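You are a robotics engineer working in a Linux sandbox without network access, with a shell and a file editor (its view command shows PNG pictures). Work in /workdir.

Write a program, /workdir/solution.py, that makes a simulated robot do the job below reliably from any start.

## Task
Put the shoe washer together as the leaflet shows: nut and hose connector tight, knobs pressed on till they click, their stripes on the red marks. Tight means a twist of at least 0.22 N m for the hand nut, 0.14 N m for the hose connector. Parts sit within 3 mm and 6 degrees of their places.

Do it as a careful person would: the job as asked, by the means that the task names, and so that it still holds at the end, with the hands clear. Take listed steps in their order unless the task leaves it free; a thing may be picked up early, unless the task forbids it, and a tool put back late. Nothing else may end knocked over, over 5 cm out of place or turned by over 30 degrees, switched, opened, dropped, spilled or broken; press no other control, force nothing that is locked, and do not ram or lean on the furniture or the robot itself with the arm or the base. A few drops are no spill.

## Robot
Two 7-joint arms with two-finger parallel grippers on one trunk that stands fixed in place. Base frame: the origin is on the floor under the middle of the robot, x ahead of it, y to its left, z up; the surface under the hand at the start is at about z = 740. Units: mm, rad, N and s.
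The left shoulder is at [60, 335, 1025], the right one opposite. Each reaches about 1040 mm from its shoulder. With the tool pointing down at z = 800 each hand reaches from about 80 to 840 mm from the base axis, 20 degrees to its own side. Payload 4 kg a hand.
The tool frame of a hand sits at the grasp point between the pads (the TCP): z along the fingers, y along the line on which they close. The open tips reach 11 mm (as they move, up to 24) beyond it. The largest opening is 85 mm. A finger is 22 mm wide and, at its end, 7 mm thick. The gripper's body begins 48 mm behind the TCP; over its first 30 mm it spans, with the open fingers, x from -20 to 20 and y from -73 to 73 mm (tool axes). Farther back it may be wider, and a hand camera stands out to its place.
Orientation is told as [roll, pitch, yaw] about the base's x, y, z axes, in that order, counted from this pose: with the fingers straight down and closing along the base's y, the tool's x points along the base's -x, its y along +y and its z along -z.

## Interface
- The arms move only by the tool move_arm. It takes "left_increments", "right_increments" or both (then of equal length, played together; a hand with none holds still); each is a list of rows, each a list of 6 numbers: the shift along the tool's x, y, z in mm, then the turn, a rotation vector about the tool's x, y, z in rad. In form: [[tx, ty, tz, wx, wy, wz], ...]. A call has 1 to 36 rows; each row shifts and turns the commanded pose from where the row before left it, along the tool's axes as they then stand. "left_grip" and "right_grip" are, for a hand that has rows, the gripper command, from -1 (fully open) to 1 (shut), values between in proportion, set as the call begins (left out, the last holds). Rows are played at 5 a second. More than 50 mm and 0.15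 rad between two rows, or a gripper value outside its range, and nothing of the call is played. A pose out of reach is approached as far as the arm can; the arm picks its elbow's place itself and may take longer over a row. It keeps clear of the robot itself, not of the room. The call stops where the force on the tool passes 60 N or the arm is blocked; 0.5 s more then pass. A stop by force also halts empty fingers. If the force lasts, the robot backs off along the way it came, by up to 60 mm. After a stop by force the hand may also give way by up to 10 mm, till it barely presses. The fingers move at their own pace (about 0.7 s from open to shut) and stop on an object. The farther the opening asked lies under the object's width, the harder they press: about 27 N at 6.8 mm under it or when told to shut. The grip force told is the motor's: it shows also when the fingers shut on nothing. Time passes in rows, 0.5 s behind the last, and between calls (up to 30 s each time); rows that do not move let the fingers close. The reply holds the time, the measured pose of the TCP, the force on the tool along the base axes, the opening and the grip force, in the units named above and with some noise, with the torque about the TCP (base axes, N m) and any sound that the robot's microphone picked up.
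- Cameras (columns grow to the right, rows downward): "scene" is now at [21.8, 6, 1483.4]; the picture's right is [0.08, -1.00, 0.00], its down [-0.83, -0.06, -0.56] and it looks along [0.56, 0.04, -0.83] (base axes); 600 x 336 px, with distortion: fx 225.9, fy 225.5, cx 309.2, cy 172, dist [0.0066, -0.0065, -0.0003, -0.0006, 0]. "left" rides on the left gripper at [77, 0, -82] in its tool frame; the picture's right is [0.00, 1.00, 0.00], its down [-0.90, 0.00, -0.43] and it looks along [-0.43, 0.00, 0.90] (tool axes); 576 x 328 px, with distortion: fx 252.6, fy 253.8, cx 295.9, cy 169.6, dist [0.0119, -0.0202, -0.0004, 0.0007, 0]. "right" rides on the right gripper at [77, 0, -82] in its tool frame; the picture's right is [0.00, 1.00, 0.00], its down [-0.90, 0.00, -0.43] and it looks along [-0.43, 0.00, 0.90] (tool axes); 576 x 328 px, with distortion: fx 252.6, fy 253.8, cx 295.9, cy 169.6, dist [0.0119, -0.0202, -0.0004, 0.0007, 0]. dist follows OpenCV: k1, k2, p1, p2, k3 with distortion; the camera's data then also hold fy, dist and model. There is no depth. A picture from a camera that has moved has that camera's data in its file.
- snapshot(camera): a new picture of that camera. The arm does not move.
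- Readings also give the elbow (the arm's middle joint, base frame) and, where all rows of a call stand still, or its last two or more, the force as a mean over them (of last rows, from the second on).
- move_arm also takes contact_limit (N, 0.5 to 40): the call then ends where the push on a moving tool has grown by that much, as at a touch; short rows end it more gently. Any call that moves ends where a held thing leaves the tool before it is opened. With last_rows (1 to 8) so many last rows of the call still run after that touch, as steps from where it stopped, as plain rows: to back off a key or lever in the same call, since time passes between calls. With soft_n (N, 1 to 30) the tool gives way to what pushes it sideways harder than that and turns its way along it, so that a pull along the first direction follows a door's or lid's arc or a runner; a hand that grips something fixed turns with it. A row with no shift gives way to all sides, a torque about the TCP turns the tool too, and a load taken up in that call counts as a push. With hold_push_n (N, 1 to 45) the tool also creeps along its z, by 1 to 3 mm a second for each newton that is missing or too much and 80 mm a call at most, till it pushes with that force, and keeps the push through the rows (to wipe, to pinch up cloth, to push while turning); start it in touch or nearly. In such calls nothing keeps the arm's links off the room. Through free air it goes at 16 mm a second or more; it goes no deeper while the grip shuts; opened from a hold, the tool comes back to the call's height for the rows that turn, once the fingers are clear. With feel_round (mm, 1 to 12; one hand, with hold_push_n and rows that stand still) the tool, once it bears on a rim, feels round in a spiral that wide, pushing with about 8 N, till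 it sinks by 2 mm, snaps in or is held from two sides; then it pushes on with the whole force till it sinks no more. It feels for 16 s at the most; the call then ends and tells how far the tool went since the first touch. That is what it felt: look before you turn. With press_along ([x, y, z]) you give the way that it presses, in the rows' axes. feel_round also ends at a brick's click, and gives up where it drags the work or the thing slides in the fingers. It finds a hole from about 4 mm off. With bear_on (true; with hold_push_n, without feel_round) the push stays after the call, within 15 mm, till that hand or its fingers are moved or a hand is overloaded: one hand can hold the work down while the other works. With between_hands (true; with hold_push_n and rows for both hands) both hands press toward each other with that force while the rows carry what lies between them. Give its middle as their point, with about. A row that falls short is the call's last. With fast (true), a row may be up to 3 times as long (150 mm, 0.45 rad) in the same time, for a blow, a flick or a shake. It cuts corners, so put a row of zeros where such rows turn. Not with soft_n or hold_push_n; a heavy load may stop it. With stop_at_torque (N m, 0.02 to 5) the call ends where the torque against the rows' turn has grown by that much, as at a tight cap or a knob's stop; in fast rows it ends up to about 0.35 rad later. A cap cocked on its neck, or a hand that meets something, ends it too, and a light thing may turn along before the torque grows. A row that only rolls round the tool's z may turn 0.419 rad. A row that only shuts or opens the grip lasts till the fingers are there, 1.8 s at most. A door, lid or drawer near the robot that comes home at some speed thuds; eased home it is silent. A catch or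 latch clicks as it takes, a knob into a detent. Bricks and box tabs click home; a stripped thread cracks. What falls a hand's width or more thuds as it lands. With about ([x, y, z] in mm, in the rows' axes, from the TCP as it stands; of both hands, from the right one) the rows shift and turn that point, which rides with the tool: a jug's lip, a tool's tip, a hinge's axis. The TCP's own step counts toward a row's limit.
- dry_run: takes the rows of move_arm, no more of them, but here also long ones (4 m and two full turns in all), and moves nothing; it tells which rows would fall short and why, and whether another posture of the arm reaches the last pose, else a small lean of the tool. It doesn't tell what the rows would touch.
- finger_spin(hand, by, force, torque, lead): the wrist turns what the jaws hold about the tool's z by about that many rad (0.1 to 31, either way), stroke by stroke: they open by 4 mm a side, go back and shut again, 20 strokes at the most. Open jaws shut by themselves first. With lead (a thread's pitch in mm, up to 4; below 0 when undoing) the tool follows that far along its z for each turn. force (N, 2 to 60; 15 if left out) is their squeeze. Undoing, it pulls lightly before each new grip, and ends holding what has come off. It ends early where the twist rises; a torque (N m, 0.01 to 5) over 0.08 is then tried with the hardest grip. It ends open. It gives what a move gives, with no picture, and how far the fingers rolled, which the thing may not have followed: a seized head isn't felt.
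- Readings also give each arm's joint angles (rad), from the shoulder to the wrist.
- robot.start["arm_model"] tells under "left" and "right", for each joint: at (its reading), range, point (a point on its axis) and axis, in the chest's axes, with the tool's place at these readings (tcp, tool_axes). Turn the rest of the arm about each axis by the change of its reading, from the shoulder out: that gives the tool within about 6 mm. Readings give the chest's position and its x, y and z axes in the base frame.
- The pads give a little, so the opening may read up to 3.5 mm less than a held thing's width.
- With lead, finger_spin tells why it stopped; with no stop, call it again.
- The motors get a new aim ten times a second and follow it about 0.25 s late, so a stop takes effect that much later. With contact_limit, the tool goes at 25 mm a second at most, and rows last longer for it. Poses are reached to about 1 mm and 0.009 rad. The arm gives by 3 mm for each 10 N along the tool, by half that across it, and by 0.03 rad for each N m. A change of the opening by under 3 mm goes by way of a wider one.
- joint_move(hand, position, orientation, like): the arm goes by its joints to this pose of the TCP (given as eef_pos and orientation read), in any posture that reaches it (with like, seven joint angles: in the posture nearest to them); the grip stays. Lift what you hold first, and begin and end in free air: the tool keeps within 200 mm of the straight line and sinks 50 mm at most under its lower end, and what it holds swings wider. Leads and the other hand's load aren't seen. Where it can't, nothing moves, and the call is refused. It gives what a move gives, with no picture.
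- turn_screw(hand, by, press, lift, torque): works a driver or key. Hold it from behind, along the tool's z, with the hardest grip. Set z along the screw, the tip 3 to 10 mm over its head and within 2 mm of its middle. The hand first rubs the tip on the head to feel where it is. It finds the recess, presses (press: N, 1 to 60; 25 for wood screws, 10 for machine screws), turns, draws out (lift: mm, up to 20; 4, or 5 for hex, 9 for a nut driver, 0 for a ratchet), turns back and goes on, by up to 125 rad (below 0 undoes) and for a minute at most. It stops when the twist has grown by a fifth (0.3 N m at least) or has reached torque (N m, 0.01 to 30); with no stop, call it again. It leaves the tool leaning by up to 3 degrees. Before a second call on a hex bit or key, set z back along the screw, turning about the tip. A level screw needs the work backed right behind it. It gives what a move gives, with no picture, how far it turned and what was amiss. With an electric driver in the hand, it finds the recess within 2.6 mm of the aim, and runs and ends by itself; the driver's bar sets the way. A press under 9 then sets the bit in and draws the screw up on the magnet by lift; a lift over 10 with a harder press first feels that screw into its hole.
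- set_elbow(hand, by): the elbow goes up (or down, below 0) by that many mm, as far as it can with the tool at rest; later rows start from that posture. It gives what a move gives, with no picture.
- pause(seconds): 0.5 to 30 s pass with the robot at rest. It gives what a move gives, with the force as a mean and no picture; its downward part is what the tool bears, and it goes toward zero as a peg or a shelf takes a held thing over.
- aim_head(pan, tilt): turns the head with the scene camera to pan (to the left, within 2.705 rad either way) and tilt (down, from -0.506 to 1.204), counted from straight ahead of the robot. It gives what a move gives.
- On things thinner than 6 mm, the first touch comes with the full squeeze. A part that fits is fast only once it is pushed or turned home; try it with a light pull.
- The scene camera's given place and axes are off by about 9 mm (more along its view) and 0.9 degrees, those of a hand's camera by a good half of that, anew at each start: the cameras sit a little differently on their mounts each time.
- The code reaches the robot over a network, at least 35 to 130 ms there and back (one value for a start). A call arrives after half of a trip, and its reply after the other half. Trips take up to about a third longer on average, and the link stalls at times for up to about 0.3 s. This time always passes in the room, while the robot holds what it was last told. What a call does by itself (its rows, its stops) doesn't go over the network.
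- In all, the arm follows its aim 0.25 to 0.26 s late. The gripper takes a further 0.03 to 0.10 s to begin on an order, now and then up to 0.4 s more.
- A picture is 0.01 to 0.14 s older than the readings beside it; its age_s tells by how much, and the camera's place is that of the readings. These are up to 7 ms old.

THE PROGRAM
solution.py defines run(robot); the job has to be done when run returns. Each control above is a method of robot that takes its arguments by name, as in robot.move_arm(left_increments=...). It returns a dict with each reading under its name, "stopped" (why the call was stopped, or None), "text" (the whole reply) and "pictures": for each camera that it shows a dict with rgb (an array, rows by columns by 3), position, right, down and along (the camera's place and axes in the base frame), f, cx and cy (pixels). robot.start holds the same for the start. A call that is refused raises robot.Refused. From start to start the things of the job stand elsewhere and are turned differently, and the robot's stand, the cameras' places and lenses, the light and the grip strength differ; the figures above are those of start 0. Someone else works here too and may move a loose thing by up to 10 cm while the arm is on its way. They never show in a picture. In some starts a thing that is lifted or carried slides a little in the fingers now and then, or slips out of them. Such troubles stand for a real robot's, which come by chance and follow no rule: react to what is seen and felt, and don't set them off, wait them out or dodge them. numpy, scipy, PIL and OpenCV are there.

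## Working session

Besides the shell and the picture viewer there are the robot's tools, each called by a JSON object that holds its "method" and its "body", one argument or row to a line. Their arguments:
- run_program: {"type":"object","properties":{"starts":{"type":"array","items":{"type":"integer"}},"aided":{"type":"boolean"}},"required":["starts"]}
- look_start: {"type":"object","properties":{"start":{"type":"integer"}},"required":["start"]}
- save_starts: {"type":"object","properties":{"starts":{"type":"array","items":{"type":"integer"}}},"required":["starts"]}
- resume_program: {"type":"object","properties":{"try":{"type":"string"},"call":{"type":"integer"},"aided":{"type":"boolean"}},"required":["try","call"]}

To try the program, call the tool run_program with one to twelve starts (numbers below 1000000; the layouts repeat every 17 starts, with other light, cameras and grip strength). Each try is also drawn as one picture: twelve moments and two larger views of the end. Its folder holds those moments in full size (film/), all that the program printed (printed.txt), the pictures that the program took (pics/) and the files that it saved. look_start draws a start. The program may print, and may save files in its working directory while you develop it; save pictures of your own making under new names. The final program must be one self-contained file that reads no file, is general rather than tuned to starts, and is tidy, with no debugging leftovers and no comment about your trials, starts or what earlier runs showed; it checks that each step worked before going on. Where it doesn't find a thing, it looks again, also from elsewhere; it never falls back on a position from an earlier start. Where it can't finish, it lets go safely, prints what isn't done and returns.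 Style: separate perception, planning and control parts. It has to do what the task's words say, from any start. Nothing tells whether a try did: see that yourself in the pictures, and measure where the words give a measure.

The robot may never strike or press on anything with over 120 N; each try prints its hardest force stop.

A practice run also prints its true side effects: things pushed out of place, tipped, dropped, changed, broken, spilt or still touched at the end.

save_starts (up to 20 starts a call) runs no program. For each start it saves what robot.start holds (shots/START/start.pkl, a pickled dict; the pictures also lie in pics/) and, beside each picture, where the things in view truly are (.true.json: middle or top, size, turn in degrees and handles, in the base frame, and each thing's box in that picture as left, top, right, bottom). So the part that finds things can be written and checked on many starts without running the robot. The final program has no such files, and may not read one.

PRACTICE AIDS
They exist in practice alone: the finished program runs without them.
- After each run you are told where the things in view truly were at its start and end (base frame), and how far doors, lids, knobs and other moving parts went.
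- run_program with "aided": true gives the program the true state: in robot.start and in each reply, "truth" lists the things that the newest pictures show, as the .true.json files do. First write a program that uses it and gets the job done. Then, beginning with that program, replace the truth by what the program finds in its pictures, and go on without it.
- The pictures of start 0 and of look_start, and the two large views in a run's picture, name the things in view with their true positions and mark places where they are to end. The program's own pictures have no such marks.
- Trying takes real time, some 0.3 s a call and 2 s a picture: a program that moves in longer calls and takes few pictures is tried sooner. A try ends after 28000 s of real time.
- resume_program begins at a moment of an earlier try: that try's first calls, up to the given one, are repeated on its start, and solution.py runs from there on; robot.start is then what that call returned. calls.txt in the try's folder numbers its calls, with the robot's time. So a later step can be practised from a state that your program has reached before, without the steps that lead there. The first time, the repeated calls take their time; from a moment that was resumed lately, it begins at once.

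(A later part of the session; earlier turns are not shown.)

```bash
cd /workdir; sed -n 1,256p src/30_vision.py; cat dev/debug.py; cat ed.py jl.py q5.py sb.sh 2>/dev/null || (cat dev/ed.py dev/jl.py dev/q5.py dev/sb.sh)
```

```text
# ======================================================================================
# Perception: pictures, colours and model fitting
# ======================================================================================

CAMERA_ON_TOOL = frame((77, 0, -82), turn(y=-deg(25.5))[:3, :3] @ np.array([[0, -1, 0], [1, 0, 0], [0, 0, 1]]))
TABLE_TINT = np.array([-0.15, -0.24])
# Hue range (degrees) and the saturations from which a colour begins to count and counts in full,
# in the plane of log(red / green) and log(blue / green).
HUES = {"blue": (92, 176, 0.13, 0.23), "green": (192, 252, 0.42, 0.6), "red": (-24, 2, 0.5, 0.8),
        "pink": (-14, 32, 0.15, 0.3), "orange": (-68, -38, 0.45, 0.7), "yellow": (-92, -74, 0.4, 0.65),
        "brass": (-92, -66, 0.4, 0.65), "wood": (-70, -44, 0.15, 0.3), "pale": (125, 175, 0.06, 0.14),
        "deep blue": (105, 139, 0.24, 0.4)}
# Colours without a hue: the brightness, counted from the table's, at which they begin to count and count in full.
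SHADES = {"black": (0.2, -0.3), "bristle": (-1.1, -0.7), "grey": (-0.3, 0.2), "white": (0.0, 0.4), "print": (0.0, 0.4)}
TELLING = (*HUES, *SHADES, "table")


@dataclass
class Camera:
    """What has been learnt about a camera: how it really sits, its colour cast and its exposure."""
    mount: np.ndarray = field(default_factory=lambda: np.eye(4))
    cast: np.ndarray = field(default_factory=lambda: np.zeros(2))
    level: float = 4.5      # log brightness of the table

    def balance(self, views):
        """Takes cast and exposure from the table, whose green is the commonest tint of its sort."""
        steep = [view.rays(view.grid)[:, 2].reshape(view.grid.shape[:2]) < -0.75 for view in views]
        tints = np.vstack([view.tint[1::3, 1::3][chosen] for view, chosen in zip(views, steep)])
        lights = np.concatenate([view.light[1::3, 1::3][chosen] for view, chosen in zip(views, steep)])
        tint = TABLE_TINT
        for width in (0.1, 0.08, 0.06, 0.05, 0.05):
            weights = np.exp(-(norm(tints - tint) / width) ** 2) * (lights > 3.5) + 1e-12
            tint = weights @ tints / weights.sum()
        self.cast, self.level = tint - TABLE_TINT, weights @ lights / weights.sum()
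        for view in views:
            view.rated.clear()


class View:
    """One picture, with the means to go between its pixels and the room."""

    def __init__(self, picture, camera, tool, screens=()):
        self.rgb, self.camera, self.screens = np.asarray(picture["rgb"], np.float32), camera, list(screens)
        axes = np.array([picture[name] for name in ("right", "down", "along")], float).T
        # The camera's place is taken from the tool's reading, since the moves are made by that.
        self.told = frame((tool @ CAMERA_ON_TOOL)[:3, 3], Rotation.from_matrix(axes).as_matrix())
        self.focus = np.array([picture["f"], picture.get("fy", picture["f"])])
        self.centre = np.array([picture["cx"], picture["cy"]])
        self.lens = np.array(picture.get("dist", np.zeros(5)), float)
        self.size = np.array(self.rgb.shape[1::-1])
        self.grid = np.stack(np.meshgrid(*(np.arange(1, size, 3) for size in self.size)), -1)
        self.rated = {}

    @property
    def pose(self):
        return self.told @ self.camera.mount

    @property
    def eye(self):
        return self.pose[:3, 3]

    def pixels(self, local):
        """Pixels of points given in the camera's frame; points behind it land far outside."""
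        depth = np.maximum(local[..., 2], 1e-3)
        x, y = np.clip(local[..., 0] / depth, -9, 9), np.clip(local[..., 1] / depth, -9, 9)
        k1, k2, p1, p2, k3, fx, fy, cx, cy = np.r_[self.lens, self.focus, self.centre].tolist()
        square = np.minimum(x * x + y * y, 2.5)
        radial = 1 + square * (k1 + square * (k2 + square * k3)) + 2 * (p1 * y + p2 * x)
        return np.stack([(x * radial + p2 * square) * fx + cx, (y * radial + p1 * square) * fy + cy], -1)

    def project(self, points):
        return self.pixels(apply(inverse(self.pose), points))

    def rays(self, pixels):
        matrix = np.array([[self.focus[0], 0, self.centre[0]], [0, self.focus[1], self.centre[1]], [0, 0, 1]])
        flat = cv2.undistortPoints(np.array(pixels, float).reshape(-1, 1, 2), matrix, self.lens)[:, 0]
        return unit(np.c_[flat, np.ones(len(flat))]) @ self.pose[:3, :3].T

    def holds(self, pixels, border=1.0):
        return np.all((pixels >= border) & (pixels <= self.size - 1 - border), axis=-1)

    def sees(self, points, others=()):
        """Which points lie in the picture with nothing known in front of them."""
        offsets = points - self.eye
        free = first_hit([*self.screens, *others], self.eye, unit(offsets)) > norm(offsets) - 2
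        return free & self.holds(self.project(points))

    @cached_property
    def logs(self):
        return np.log(cv2.GaussianBlur(self.rgb, (0, 0), 0.6) + 6)

    @cached_property
    def tint(self):
        return self.logs[..., ::2] - self.logs[..., 1:2]

    @cached_property
    def light(self):
        return self.logs.mean(2)

    def evidence(self, colour):
        """How much each pixel looks like a colour, from 0 to 1; None for a colour that doesn't tell."""
        if colour not in self.rated:
            found = self._rate(colour)
            self.rated[colour] = None if found is None else found.astype(np.float32)
        return self.rated[colour]

    def _rate(self, colour):
        tint, light = self.tint - self.camera.cast, self.light - self.camera.level
        if colour in HUES:
            low, high, faint, full = HUES[colour]
            off = abs(wrap(np.degrees(np.arctan2(tint[..., 1], tint[..., 0])) - (low + high) / 2, 360))
            return ramp(off - (high - low) / 2, 7, 0) * ramp(norm(tint), faint, full)
        if colour in SHADES:
            return ramp(norm(tint - (0, -0.02)), 0.19, 0.11) * ramp(light, *SHADES[colour])
        return ramp(norm(tint - TABLE_TINT), 0.14, 0.08) if colour == "table" else None


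def sample(image, pixels):
    """Bicubic values of an image at a table of pixels."""
    table = np.ascontiguousarray(pixels, np.float32)
    return cv2.remap(image, table[..., 0], table[..., 1], cv2.INTER_CUBIC, borderMode=cv2.BORDER_REPLICATE)


class Edges:
    """The edges of a body that a view should show, and where the picture really has them."""

    def __init__(self, view, body, others=(), spacing=3.0):
        self.view = view
        eye = apply(inverse(body.pose), view.eye)
        found = [solid.edge_points(eye, spacing * norm(solid.middle - eye) / view.focus[0]) for solid in body.solids]
        local, along = (np.vstack(part) for part in zip(*found))
        points, along = apply(body.pose, local), along @ body.pose[:3, :3].T
        pixels = view.project(points)
        tangent = view.project(points + along) - pixels
        distance = norm(points - view.eye)
        keep = view.holds(pixels, 3) & (norm(tangent) * distance > 0.1 * view.focus[0])
        self.local, self.pixels, self.tangent = local[keep], pixels[keep], unit(tangent[keep])
        self.normal = self.tangent[:, ::-1] * (1, -1)
        self.count = 0
        if keep.any():
            self._keep_real(body, [*view.screens, *others], distance[keep])

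    def _keep_real(self, body, others, distance):
        """Keeps the edges in sight at which the colour or the slope of the surface changes."""
        flanks = np.vstack([self.pixels + offset * self.normal for offset in (-0.4, 0.4)])
        rays = self.view.rays(flanks)
        depth, index, normals = (part.reshape(2, len(distance), *part.shape[1:])
                                 for part in body.cast(self.view.eye, rays))
        wider = self.view.rays(np.vstack([self.pixels + offset * self.normal for offset in (-2, 2)]))
        screened = first_hit(others, self.view.eye, wider).reshape(2, -1).min(0) < distance + 2
        colours = np.array([solid.colour for solid in body.solids] + [""])[index]
        differs = (colours[0] != colours[1]) | (dot(normals[0], normals[1]) < 0.75)
        keep = differs & ~screened & (depth.min(0) > distance - 3) & (depth.min(0) < distance + 12)
        self.local, self.pixels = self.local[keep], self.pixels[keep]
        self.tangent, self.normal = self.tangent[keep], self.normal[keep]
        self.colours, self.rise = colours[:, keep], (normals[1, keep, 2] - normals[0, keep, 2])
        self.count = int(keep.sum())

    def _slopes(self, image, steps, chosen=slice(None)):
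        """Change of an image across each edge, at the given distances from it."""
        across = self.pixels[chosen, None] + self.normal[chosen, None] * steps[:, None]
        half, side = self.normal[chosen, None] * 0.7, self.tangent[chosen, None] * 0.8
        return sum(sample(image, across + half + offset) - sample(image, across - half + offset)
                   for offset in (-side, side)) / 2

    def _expected_change(self, steps):
        """How well the picture changes as the colours on both sides, or light from above, demand."""
        response = np.zeros((self.count, len(steps)))
        telling = np.zeros(self.count, bool)
        differs = self.colours[0] != self.colours[1]
        for colour in np.unique(self.colours):
            sign = (self.colours[1] == colour) * 1.0 - (self.colours[0] == colour)
            chosen = differs & (sign != 0)
            if chosen.any() and self.view.evidence(colour) is not None:
                image = self.view.evidence(colour)
                image = (image + self.view.evidence("deep blue")) / 2 if colour == "blue" else image
                response[chosen] += sign[chosen, None] * self._slopes(image, steps, chosen)
                telling |= chosen
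        shaded = ~telling & (abs(self.rise) > 0.6) & np.all(self.colours != "", axis=0)
        if shaded.any():
            response[shaded] = 1.5 * np.sign(self.rise[shaded, None]) * self._slopes(self.view.light, steps, shaded)
        return response

    def measure(self, reach):
        """Finds each edge within `reach` pixels: by colour if that is far, else by contrast."""
        steps = np.arange(-reach, reach + 0.01, 0.25 if reach <= 2 else 0.5)
        if reach <= 2:
            response = norm(self._slopes(self.view.rgb, steps)) / 60
        else:
            response = self._expected_change(steps)
        before, middle, after = response[:, :-2], response[:, 1:-1], response[:, 2:]
        peaks = np.where((middle > before) & (middle >= after), np.minimum(middle, 0.8), 0)
        best = np.argmax(peaks * np.exp(-(steps[1:-1] / reach) ** 2), axis=1)
        rows = np.arange(self.count)
        before, middle, after = before[rows, best], middle[rows, best], after[rows, best]
        between = np.clip((after - before) / np.maximum(2 * (2 * middle - before - after), 1e-6), -0.5, 0.5)
        self.found = self.pixels + self.normal * (steps[best + 1] + between * (steps[1] - steps[0]))[:, None]
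        self.weight = ramp(peaks[rows, best], 0.06, 0.4)

    def misses(self, camera_from_body):
        return dot(self.view.pixels(apply(camera_from_body, self.local)) - self.found, self.normal)


def solve(misses, weights, spreads, drift, scale):
    """Robust least squares over small steps, each of which has a prior spread about `-drift`."""
    spreads, step = np.asarray(spreads, float), np.zeros(len(spreads))
    current = misses(step)
    jacobian = np.array([(misses(probe) - current) * 100 for probe in np.diag(spreads) / 100]).T
    for _ in range(5):
        weight = weights / (1 + ((current + jacobian @ step) / scale) ** 2) / max(scale, 0.7) ** 2
        normal = jacobian.T @ (weight[:, None] * jacobian) + np.eye(len(spreads))
        step = -np.linalg.solve(normal, jacobian.T @ (weight * current) + drift / spreads)
    return step * spreads, np.sqrt(np.diag(np.linalg.inv(normal))) * spreads


@dataclass
class Fit:
    pose: np.ndarray
    share: float        # of the expected edges, the share that lies where the pose puts it
    doubt: np.ndarray   # standard deviation of the pose's six numbers


def fit_edges(views, body, spreads, reaches=(6, 3, 2, 1.5), others=(), pivot=None, cameras=(), spacing=3.0):
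    """Moves a body till its edges lie on those in the views.

    `spreads` tell how far it may shift and turn in the axes of `pivot` (by default the room's axes
    at the body).  The mounts of `cameras` are corrected along with it.
    """
    if pivot is None:
        pivot = frame(body.pose[:3, 3])
    spreads = np.r_[spreads, np.tile([6, 6, 6, 0.015, 0.015, 0.015], len(cameras))]
    pose, drift, doubt, share = body.pose, np.zeros(len(spreads)), spreads, 0.0

    def moved(step):
        return pivot @ nudge(step) @ inverse(pivot) @ pose

    def misses(step):
        mounts = {id(camera): nudge(step[6 * number:]) for number, camera in enumerate(cameras, 1)}
        at = moved(step)
        return np.concatenate([group.misses(inverse(group.view.pose @ mounts.get(id(group.view.camera), np.eye(4))) @ at)
                               for group in groups])

    for reach in reaches:
        groups = [Edges(view, Body(body.solids, pose), others, spacing) for view in views]
        groups = [group for group in groups if group.count]
        if not groups:
            return Fit(pose, 0.0, spreads[:6])
        for group in groups:
            group.measure(reach)
        weights = np.concatenate([group.weight for group in groups])
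        step, doubt = solve(misses, weights, spreads, drift, max(0.4, reach / 4))
        share = float(np.mean((abs(misses(step)) < max(0.9, reach / 3)) & (weights > 0.15)))
        pose, drift = moved(step), drift + step
        for number, camera in enumerate(cameras, 1):
            camera.mount = camera.mount @ nudge(step[6 * number:])
    return Fit(pose, share, doubt[:6])
import pickle as _pickle, time as _time
CLOCK=[0.0,0,0]; VIEWLOG=[]; SKIPPED=[]; _T0=_time.time()
def _f(v):
    if isinstance(v,(float,np.floating)): return f'{v:.2f}'
    if isinstance(v,np.ndarray) or isinstance(v,(list,tuple)): return '['+' '.join(_f(x) for x in v)+']'
    return str(v)
def note(tag,pose=None,**kw):
    p='' if pose is None else f'@{np.round(pose[:3,3],1).tolist()} yaw {np.degrees(heading(pose)):.1f} lean {np.degrees(lean(pose)):.0f}'
    print(f't{CLOCK[0]:.0f} r{_time.time()-_T0:.0f} c{CLOCK[1]} p{CLOCK[2]}',tag,p,' '.join(f'{k}={_f(v)}' for k,v in kw.items()),flush=True)
def keep(job,hand,tag):
    s=job.scene; CLOCK[2]+=1
    VIEWLOG.append(dict(tag=tag,side=hand.side,pose=hand.pose,opening=hand.opening,camera=(hand.camera.mount,hand.camera.cast,hand.camera.level),washer=s.washer,
        table=s.table and s.table.pose,furniture=[b.pose for b in s.furniture],loose=[(p.kind.name,p.pose) for p in s.loose],fitted=[(p.kind.name,p.pose) for p in s.fitted()],
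        load=hand.load and (hand.load.kind.name,hand.load.pose),call=CLOCK[1]))
    _pickle.dump(VIEWLOG,open('log.pkl','wb'))
def sub(p,a,b,cnt=1):
    p='/workdir/src/'+p; s=open(p).read(); assert a in s,(p,a); open(p,'w').write(s.replace(a,b,cnt))
def between(p,a,b,new):
    p='/workdir/src/'+p; s=open(p).read(); i=s.index(a); j=s.index(b,i) if b else len(s); open(p,'w').write(s[:i]+new+s[j:])
from ds import *
def rdir(run,start=None): return glob.glob(f'/workdir/runs/{int(run):03d}_start{"*" if start is None else start}')[0]
class Log:
    def __init__(s,run,start=None):
        s.d=rdir(run,start); s.log=pickle.load(open(s.d+'/log.pkl','rb'))
        s.fs=[f for f in sorted(glob.glob(s.d+'/pics/*.json'),key=lambda f:int(f.split('/')[-1].split('_')[0])) if '/000_' not in f and 'true' not in f]
        s.fs=s.fs[len(s.fs)-len(s.log):] if len(s.fs)>len(s.log) else s.fs
    def view(s,p,cam=None):
        """p counts from 1, as in the notes"""
        e=s.log[p-1]; f=s.fs[p-1]; pic=json.load(open(f)); pic['rgb']=cv2.imread(f[:-4]+'png')[:,:,::-1].copy()
        v=View(pic,cam or Camera(*e['camera']),e['pose'],[Body(finger_solids(round(e['opening'])),e['pose'])]); v.name=f"{p}{e['side'][0]} {e['tag']}"; v.side=e['side']; v.tool=e['pose']; return v
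    def views(s,ps,at=None):
        """with the cameras as they were at picture `at`"""
        cams={}
        for e in s.log[:at or max(ps)]: cams[e['side']]=Camera(*e['camera'])
        return [s.view(p,cams[s.log[p-1]['side']]) for p in ps]
    def scene(s,p):
        e=s.log[p-1]; sc=Scene(e['washer'])
        if e['table'] is not None:
            sc.table=Body(TABLE,e['table']); sc.furniture=[Body(k,q) for k,q in zip((WALL,SHEET,STAND,RACK,RACK),e['furniture'])]
        sc.loose=[Part(KINDS[k],q) for k,q in e['loose']]
        for k,q in e['fitted']:
            loc=inverse(e['washer'])@q
            seat=min((t for t in sc.vacant() if t.kind is KINDS[k]),key=lambda t:norm((t.pose-loc)[:3,3])); sc.filled[seat]=loc
        return sc
    def load(s,p):
        e=s.log[p-1]; return e['load'] and Part(KINDS[e['load'][0]],e['pose']@e['load'][1])
    def show(s,ps,s_=1,cols=3,gain=1.3,draw=True,box='all'):
        ims=[]
        for p in ps:
            sc=s.scene(p); b=[Body(WASHER,sc.washer),*sc.loose,*sc.fitted(),*([s.load(p)] if s.load(p) else [])] if draw else []
            ims.append(overlay(s.view(p),b,box,s_,gain))
        grid(ims,cols)
from jl import *
import sys
def cases():
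    for run,st in ((14,6),(14,9),(14,13),(14,15),(14,16),(13,0)):
        L=Log(run,st); prev=None
        for p,e in enumerate(L.log,1):
            if e['tag']=='held' and prev!='held': yield L,st,p
            prev=e['tag']
if __name__=='__main__':
  rows=[]
  for L,st,p in cases():
    v=L.view(p); part=L.load(p); tool=v.tool; kind=part.kind
    closing=tool[:3,1]; up=unit(UP-closing*closing[2]); pivot=frame(tool[:3,3],np.c_[np.cross(closing,up),closing,up])
    spin=0.004 if len(kind.widths)>1 or kind is NUT else 0.03
    def f(pose,across,down,tip,r=(6,3,2,1.5)): return fit_edges([v],Part(kind,pose),(across,0.3,down,0.005,tip,spin),r,pivot=pivot)
    out=[]
    for dz,tip in ((0,0),(3,0),(6,0),(0,0.12)):
        pr=pivot@shift(z=dz)@turn(y=tip)@inverse(pivot)@part.pose
        a=f(pr,0.5,0.3,0.04 if kind.is_long else 0.01); b=f(pr,0.5,4,0.04 if kind.is_long else 0.01); c=f(pr,2,4,0.12)
        def e(x): 
            d=pivot[:3,:3].T@(x.pose-part.pose)[:3,3]; t=step_between(pivot,x.pose@inverse(part.pose)@pivot)[4]
            return [x.share,d[0],d[2],np.degrees(t)]
        out.append([e(a),e(b),e(c)])
    rows.append((kind.name,st,p,np.array(out)))
  pickle.dump(rows,open('held.pkl','wb'))
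#!/bin/bash
# setbacks overview: sb.sh RUN [START]
for d in /workdir/runs/$(printf %03d $1)_start${2:-*}; do echo "== $d $(tail -1 $d/printed.txt | cut -c1-150)"; awk '/^t[0-9]/{t=$1" "$4} /Trying|Stopping|SKIP|Error|Withdraw/{print "  ",t,substr($0,1,140)}' $d/printed.txt; done
```

```bash
cd /workdir; ls dev | tr '\n' ' '; cat dev/q8.py; for s in 9 15; do echo == $s; awk '/plan hose/{p=1} p' runs/014_start$s/printed.txt | grep -E "lower|thread|stroke|tighten|grip |held|Trying|STOP" | sed -E 's/ r[0-9]+ c[0-9]+//; s/doubt=\[[^]]*\]//' | cut -c1-175 | head -$((s==9?12:14)); done
```

```text
a.pkl b.pkl ba.py c1.py c2.py c3.py c4.py c5.py c6.py c7.py c8.py cal.pkl cal004.npy cal005r.npy col.pkl col.py d1.py d2.py d3.py debug.py ds.py dv.py e1.py e2.py e3.py e4.py ed.py f1.py f2.py f3.py f4.py f5.py fake.py fur.pkl g1.py g2.py held.pkl jl.py log.pkl m1.py m2.py m3.py m4.py mounts0.pkl o1.txt o2.txt p1.py p2.py p3.py parts.pkl pb2.py probe_base.py q1.py q2.py q3.py q4.py q5.py q6.py q7.py q8.py s1.py sb.sh sheet.py sol.py t.py t1.py t2.py t3.py t4.py t5.py washer.pkl zoom.py from jl import *
import sys
run=int(sys.argv[1])
def arr(l,k): return np.array(re.search(k+r'=\[([^]]*)\]',l).group(1).split(),float)
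for d in sorted(glob.glob(f'/workdir/runs/{run:03d}_start*')):
    st=int(d.split('start')[-1]); L=Log(run,st); lines=[l for l in open(d+'/printed.txt') if 'washer  share' not in l and 'HEARD' not in l]
    for i,l in enumerate(lines):
        if ' laid ' in l:
            p=int(l.split()[3][1:]); e=L.log[p-1]; part=L.load(p)
            if part is None: continue
            rad=unit((part.pose-e['washer'])[:3,3]*(1,1,0)); tan=np.cross(UP,rad)
            F,M=arr(l,'F'),arr(l,'M'); f=(F*(1,1,0)+np.array([-M[1],M[0],0])/0.177*2)/3
            v=L.view(p); eye=apply(inverse(part.pose),v.eye); g=round(np.degrees(np.arctan2(eye[1],eye[0]))/90)%4
            out=[]
            for m in lines[i+1:i+4]:
                if ' lower ' not in m or 'to=13' in m: break
                out.append(re.search(r'at=(\S+)',m).group(1)[:5]+('T' if 'touched=True' in m else '')+f' M{norm(arr(m,"M")):.2f} z{arr(m,"M")[2]:.2f} o{arr(m,"off")[:2].round(1)}')
            print(st,p,part.kind.name[:4],'g',g,f'fr {-f@rad:5.2f} ft {f@tan:5.2f} fz {F[2]:5.2f}',' | '.join(out))
== 9
t1272 p83 grip  blocked=False opening=28.90 width=28.50 F=[0.21 0.24 0.12] M=[0.00 -0.01 0.00] off=[-0.57 -0.20 0.13 0.00 -0.28 0.23]
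t1283 p84 held hose connector  share=0.89 slip=[0.01 0.15 0.56 0.01 0.16 0.20]  slant=0.31 drop=0.00 w=28.90
t1287 p84 lower  to=0 at=4.83 touched=True F=[-0.20 -0.50 0.50] M=[0.02 -0.02 0.01] off=[-0.73 0.37 4.83 -0.18 0.07 0.06]
t1288 p84 thread  low=-1.70 high=2.40 height=4.82
t1291 p84 stroke  resisted=False angle=-1.70 height=4.01 z=4.33 F=[-1.90 -3.30 -0.90] M=[0.03 -0.03 0.04] w=28.90
t1304 p84 stroke  resisted=False angle=-1.70 height=2.06 z=2.73 F=[-2.70 -1.90 4.50] M=[-0.02 0.04 0.00] w=28.50
t1318 p84 stroke  resisted=False angle=-1.70 height=0.11 z=0.03 F=[-3.10 -4.10 3.70] M=[0.00 -0.02 0.04] w=28.20
t1332 p84 stroke  resisted=True angle=-1.58 height=0 z=-3.07 F=[-0.10 -0.40 0.30] M=[0.00 0.02 -0.05] w=28.30
t1333 p84 tighten  angle=-1.70 height=0 twists=[0.05] F=[-1.50 -2.60 -5.70]
t1348 p84 stroke  resisted=False angle=-1.70 height=0 z=-1.17 F=[-0.40 1.00 0.80] M=[0.03 -0.02 -0.03] w=28.80
t1356 p84 stroke  resisted=True angle=1.91 height=0 z=-0.17 F=[0.30 -0.60 0.30] M=[0.00 0.01 -0.11] w=28.50
t1358 p84 tighten  angle=1.79 height=0 twists=[0.15] F=[0.30 0.50 0.10]
== 15
t1211 p80 grip  blocked=False opening=28.80 width=28.50 F=[0.03 -0.24 0.05] M=[-0.01 0.00 -0.01] off=[-0.33 -0.18 0.19 0.02 -0.07 -0.03]
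t1224 p81 held hose connector  share=0.96 slip=[0.10 0.08 -0.32 -0.22 -0.43 0.13]  slant=26.93 drop=0.00 w=28.80
t1226 p81 lower  to=0 at=9.98 touched=True F=[-1.30 -0.70 -1.00] M=[0.00 0.03 -0.01] off=[-0.03 0.41 9.98 0.15 -0.02 0.13]
t1227 p81 thread  low=-0.90 high=0.90 height=11.93
t1229 p81 stroke  resisted=False angle=-0.90 height=11.50 z=12.61 F=[0.80 -0.40 -0.50] M=[0.00 0.04 0.00] w=28.80
Trying again: the hose connector didn't draw tight.
t1265 p84 grip  blocked=False opening=28.30 width=28.50 F=[-0.89 -0.37 0.37] M=[-0.03 0.01 0.01] off=[0.73 0.20 -0.28 -0.09 -0.01 0.17]
t1267 p84 thread  low=-0.70 high=0.60 height=5.31
t1269 p84 stroke  resisted=False angle=-0.70 height=4.97 z=5.22 F=[-1.80 -1.10 0.40] M=[-0.01 0.11 -0.04] w=27.80
t1276 p84 stroke  resisted=False angle=-0.70 height=4.37 z=5.27 F=[-1.00 -4.00 1.50] M=[-0.08 0.17 0.00] w=28.50
t1283 p84 stroke  resisted=False angle=-0.70 height=3.77 z=4.27 F=[1.30 -5.20 1.40] M=[-0.09 0.28 0.03] w=28.90
t1290 p84 stroke  resisted=False angle=-0.70 height=3.17 z=4.07 F=[-1.00 -2.70 0.60] M=[-0.06 0.19 -0.02] w=28.00
t1297 p84 stroke  resisted=False angle=-0.70 height=2.57 z=3.34 F=[-2.10 -1.80 2.00] M=[-0.07 0.16 -0.02] w=28.80
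t1304 p84 stroke  resisted=False angle=-0.70 height=1.97 z=1.94 F=[-1.00 -2.50 1.80] M=[-0.06 0.24 0.01] w=28.20
```

```bash
cd /workdir; for s in 9 13 16; do echo == $s; awk '/plan hand nut/{p=1} /plan wall/{p=0} p' runs/014_start$s/printed.txt | grep -E "lower|thread|stroke|tighten|held|Trying|STOP" | sed -E 's/ r[0-9]+ c[0-9]+ p[0-9]+//; s/doubt=\[[^]]*\]//' | cut -c1-150 | awk '/stroke/{n++; if(n>2 && $0 !~ /True/ && n%4) next} {print}' | head -22; done
```

```text
== 9
t410 held hand nut  share=0.81 slip=[-0.00 -0.15 0.19 -0.10 1.01 -0.42]  slant=0.32 drop=0.00 w=42.20
t415 lower  to=0 at=7.29 touched=True F=[-0.20 -0.50 0.20] M=[0.03 -0.01 0.02] off=[0.25 0.31 7.29 0.07 -0.05 -0.06]
t416 thread  low=-2.40 high=1.80 height=7.29
t420 stroke  resisted=False angle=-2.40 height=6.81 z=6.79 F=[0.40 -3.00 -2.40] M=[-0.04 -0.06 0.00] w=42.20
t434 stroke  resisted=False angle=-2.40 height=6.03 z=6.19 F=[0.60 -0.60 -1.40] M=[-0.01 -0.03 -0.04] w=42.20
t462 stroke  resisted=False angle=-2.40 height=4.47 z=6.09 F=[-0.80 -3.30 -0.60] M=[0.09 -0.31 0.04] w=41.90
t516 stroke  resisted=False angle=-2.40 height=1.34 z=6.79 F=[-0.80 -1.20 -0.30] M=[0.00 -0.26 -0.05] w=42.00
t544 stroke  resisted=True angle=-2.13 height=0 z=6.19 F=[-0.40 -1.30 0.00] M=[-0.06 -0.02 -0.11] w=41.80
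t545 tighten  angle=-2.25 height=0 twists=[0.14] F=[-3.50 -0.60 8.30]
t546 tighten  angle=-2.37 height=0 twists=[0.17] F=[-3.60 -1.60 8.30]
t547 tighten  angle=-2.42 height=0 twists=[0.14] F=[-4.10 -1.30 9.50]
t548 tighten  angle=-2.54 height=0 twists=[0.27] F=[-3.20 -1.40 10.30]
t557 stroke  resisted=True angle=1.37 height=0 z=-0.21 F=[1.40 -0.50 0.60] M=[0.04 0.02 -0.28] w=42.20
t558 tighten  angle=1.25 height=0 twists=[0.16] F=[0.00 -1.20 0.80]
t562 tighten  angle=1.20 height=0 twists=[0.46 0.39 0.12 0.02] F=[0.39 -0.68 0.78]
t565 tighten  angle=1.08 height=0 twists=[0.57 0.33 0.17 0.09] F=[-0.38 -0.21 0.49]
t568 tighten  angle=0.96 height=0 twists=[0.56 0.11 0.14] F=[0.03 -0.31 0.90]
t571 tighten  angle=0.84 height=0 twists=[0.46 0.14 0.71 0.13] F=[0.04 -0.11 -0.03]
== 13
t463 held hand nut  share=0.90 slip=[-0.81 0.36 2.70 -0.09 -1.73 0.81]  slant=0.29 drop=0.00 w=42.00
t470 lower  to=0 at=5.04 touched=True F=[0.50 -0.60 0.40] M=[0.00 0.02 -0.03] off=[-0.35 0.15 5.04 0.26 0.16 0.13]
t471 thread  low=-2.40 high=2.40 height=5.04
t475 stroke  resisted=False angle=-2.40 height=4.56 z=4.34 F=[4.60 -0.60 -2.60] M=[0.02 0.01 0.00] w=42.00
t491 stroke  resisted=False angle=-2.40 height=3.63 z=3.84 F=[1.10 -1.70 0.40] M=[0.00 -0.01 0.03] w=42.10
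t522 stroke  resisted=False angle=-2.40 height=1.75 z=4.24 F=[2.80 -2.10 -0.20] M=[-0.22 0.03 0.02] w=42.50
t588 stroke  resisted=False angle=-2.40 height=0 z=5.14 F=[3.40 -1.80 -0.30] M=[0.00 0.00 0.02] w=42.50
t602 stroke  resisted=True angle=-1.47 height=0 z=3.74 F=[1.30 -1.00 -1.00] M=[0.02 -0.02 -0.12] w=42.30
t604 tighten  angle=-1.59 height=0 twists=[0.15] F=[1.70 -0.10 4.00]
t605 tighten  angle=-1.71 height=0 twists=[0.23] F=[0.50 0.70 4.40]
t606 tighten  angle=-1.76 height=0 twists=[0.23] F=[0.20 -1.50 4.90]
t607 tighten  angle=-1.81 height=0 twists=[0.30] F=[0.80 -2.10 4.90]
t608 tighten  angle=-1.86 height=0 twists=[0.35 0.24] F=[-0.31 -1.94 4.05]
t612 tighten  angle=-1.91 height=0 twists=[0.34 0.35 0.25 0.23] F=[0.48 -0.20 5.40]
t616 tighten  angle=-1.96 height=0 twists=[0.45 0.34 0.32 0.33] F=[1.33 -1.48 3.88]
== 16
t622 held hand nut  share=0.75 slip=[-1.22 -0.01 2.98 -0.26 -3.05 -0.25]  slant=0.53 drop=0.00 w=42.10
t626 lower  to=0 at=12.34 touched=True F=[0.30 -0.70 1.40] M=[-0.01 -0.03 0.02] off=[-0.24 -0.84 12.34 -0.20 -0.39 -0.03]
t632 lower  to=0 at=4.54 touched=True F=[0.50 -0.20 0.50] M=[0.03 0.05 0.00] off=[0.43 0.94 4.54 0.05 -0.07 2.35]
t633 thread  low=-0.90 high=2.40 height=4.54
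t635 stroke  resisted=False angle=-0.90 height=4.36 z=4.44 F=[-0.40 0.90 0.00] M=[0.00 -0.02 0.01] w=42.10
t646 stroke  resisted=False angle=-0.90 height=3.73 z=3.63 F=[-5.30 0.90 -1.80] M=[-0.03 -0.02 -0.03] w=42.10
t670 stroke  resisted=False angle=-0.90 height=2.48 z=4.53 F=[-6.20 3.40 1.40] M=[0.07 0.14 0.02] w=42.00
t718 stroke  resisted=False angle=-0.90 height=0 z=4.53 F=[-2.50 3.90 -0.40] M=[0.04 0.05 -0.01] w=41.80
t768 stroke  resisted=False angle=-0.90 height=0 z=5.73 F=[-3.50 6.80 3.00] M=[0.22 -0.06 0.07] w=42.30
t779 stroke  resisted=True angle=-0.14 height=0 z=5.73 F=[0.20 -0.50 0.60] M=[0.04 -0.05 -0.05] w=44.90
t780 tighten  angle=-0.26 height=0 twists=[0.17] F=[-4.50 2.70 9.10]
t781 tighten  angle=-0.31 height=0 twists=[0.22] F=[-3.30 2.50 10.70]
t782 tighten  angle=-0.36 height=0 twists=[0.26] F=[-4.40 3.50 9.90]
t782 tighten  angle=-0.41 height=0 twists=[0.26] F=[-3.50 1.40 9.40]
t786 tighten  angle=-0.46 height=0 twists=[0.34 0.31 0.26 0.26] F=[-4.07 2.76 10.10]
t787 tighten  angle=-0.51 height=0 twists=[0.30] F=[-4.20 3.70 8.60]
t788 tighten  angle=-0.56 height=0 twists=[0.24] F=[-3.60 2.20 8.50]
t789 tighten  angle=-0.61 height=0 twists=[0.25] F=[-3.30 2.20 8.00]
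t791 tighten  angle=-0.66 height=0 twists=[0.32 0.30 0.23] F=[-3.70 2.89 6.93]
t792 tighten  angle=-0.71 height=0 twists=[0.14] F=[-3.90 2.60 6.60]
t796 tighten  angle=-0.83 height=0 twists=[0.70 0.70 0.76 0.72] F=[-0.41 -0.17 6.46]
```

```bash
cd /workdir; grep -h "seated" runs/014_start{9,13,15}/printed.txt | sed -E 's/ r[0-9]+ c[0-9]+//' | awk '{n=$4; if($5!~/=/) n=n" "$5; match($0,/share=[0-9.]+/); s=substr($0,RSTART+6,4); match($0,/overlap=[0-9.]+/); o=substr($0,RSTART+8,4); a[n]=a[n]" "sprintf("%.2f",s*o)} END{for(k in a) print k,a[k]}'; cat dev/g1.py; cat build.py
```

```text
lint filter  0.55 0.69 0.74 0.72 0.71 0.57 0.53 0.47 0.31 0.25 0.66 0.51
spacer  0.71 0.62 0.82 0.63 0.69 0.66
hose connector  0.76 0.75 0.74 0.52 0.67 0.62
yellow brush  0.89 0.84 0.91
black brush  0.95 0.92 0.90
orange brush  0.93 0.92 0.84
soap cup  0.86 0.77 0.78 0.73 0.76 0.60
wash disc  0.94 0.88 0.98
hand nut  0.71 0.52 0.44 0.48 0.52 0.37
knob  0.75 0.64 0.82 0.82 0.74 0.70 0.76 0.86 0.85 0.65 0.82 0.00
wall brush  0.70 0.65 0.78 0.75 0.56 0.89 0.64 0.64 0.77 0.68 0.56 0.69 0.75 0.69 0.70 0.61 0.69 0.62 0.65 0.66 0.53 0.67 0.66 0.71 0.71 0.62 0.74 0.66 0.66 0.70 0.70 0.56 0.66 0.66 0.65
from ds import *
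import sys
for n in map(int,sys.argv[1].split(',')):
    vs,W,table,F,parts=world(n); st=pickle.load(open(f'/workdir/shots/{n}/start.pkl','rb'))
    sc=Scene(W); sc.table,sc.furniture,sc.loose=table,F,parts; arms=[Arm(s,st) for s in SIDES]; P=Planner(sc,arms); row=[]; t=time.time()
    for step in sc.steps:
        while sc.vacant(step):
            seats=sc.vacant(step); k=seats[0].kind
            if not sc.parts(k): row.append(f'{k.name[:5]}:none'); sc.filled[seats[0]]=seats[0].pose; continue
            pl=P.direct_plans(seats) or P.twisting_plans(seats); tag=''
            if not pl and sum('RELAY' in r for r in row[-3:])<3: t0=time.time(); pl=P.relay_plans(seats); tag=f'RELAY{time.time()-t0:.0f}s'
            if not pl: row.append(f'{k.name[:5]}:NOPLAN{sc.parts(k)[0].middle.round()}'); sc.filled[seats[0]]=seats[0].pose; sc.loose.remove(sc.parts(k)[0]); continue
            p=pl[0]; sc.loose.remove(p.part); load=Part(k,inverse(p.tool)@turned(p.part.pose,p.twist))
            pc=P.placings(p.arm,load,p.width,[p.seat],p.tool)
            if not pc: row.append('NOPLACE'); sc.filled[p.seat]=p.seat.pose; continue
            T=W@pc[0].goal@inverse(load.pose)
            r1=next(Room(p.arm,P.obstacles(p.arm)+[p.part],p.opening).routes(p.arm.rest,p.hover),None)
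            r2=next(Room(p.arm,P.obstacles(p.arm),p.width,load).routes(lifted(p.tool,[70])[0],raised(T,p.seat.entry+ABOVE_MOUTH)),None)
            row.append(f"{k.name[:5]}{tag}:{p.arm.side[0]}{p.cost:.1f}/{np.degrees(slant(p.tool)):.0f}>{np.degrees(slant(T)):.0f}"+(f'd{pc[0].drop:.0f}' if pc[0].drop else '')+('TW' if p.twist else '')+('n' if p.opening<p.width+15 else '')+('' if r1 is not None else 'NOR1')+('' if r2 is not None else 'NOR2')+(f'w{p.width:.0f}z{(inverse(p.part.pose)@p.tool)[2,3]:.0f}@{T[:2,3].round()}{"lie" if lean(p.seat.pose)>1 else ""}' if tag else ''))
            if tag: sc.loose.append(Part(k,W@pc[0].goal))
            else: sc.filled[p.seat]=pc[0].goal
    print(n,round(time.time()-t),' '.join(r for r in row if any(c.isupper() for c in r) or float(r.split(':')[1][1:4])>2.3 and r[:4]!='wash'),flush=True)
import glob,sys,os
os.chdir('/workdir')
parts=[open(f).read().strip('\n') for f in sorted(glob.glob('src/*.py'))]
code='\n\n\n'.join(parts)+'\n'
debug=open('dev/debug.py').read()
open('dev/sol.py','w').write(code+'\n\n'+debug)
extra=''.join('\n\n'+open(f).read() for f in sys.argv[1:] if f[0]!='-')
if '-f' in sys.argv: open('solution.py','w').write(''.join(l for l in code.splitlines(True) if not l.rstrip().endswith('#DEBUG')))
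elif '-n' not in sys.argv: open('solution.py','w').write(code+'\n\n'+debug+extra)
```

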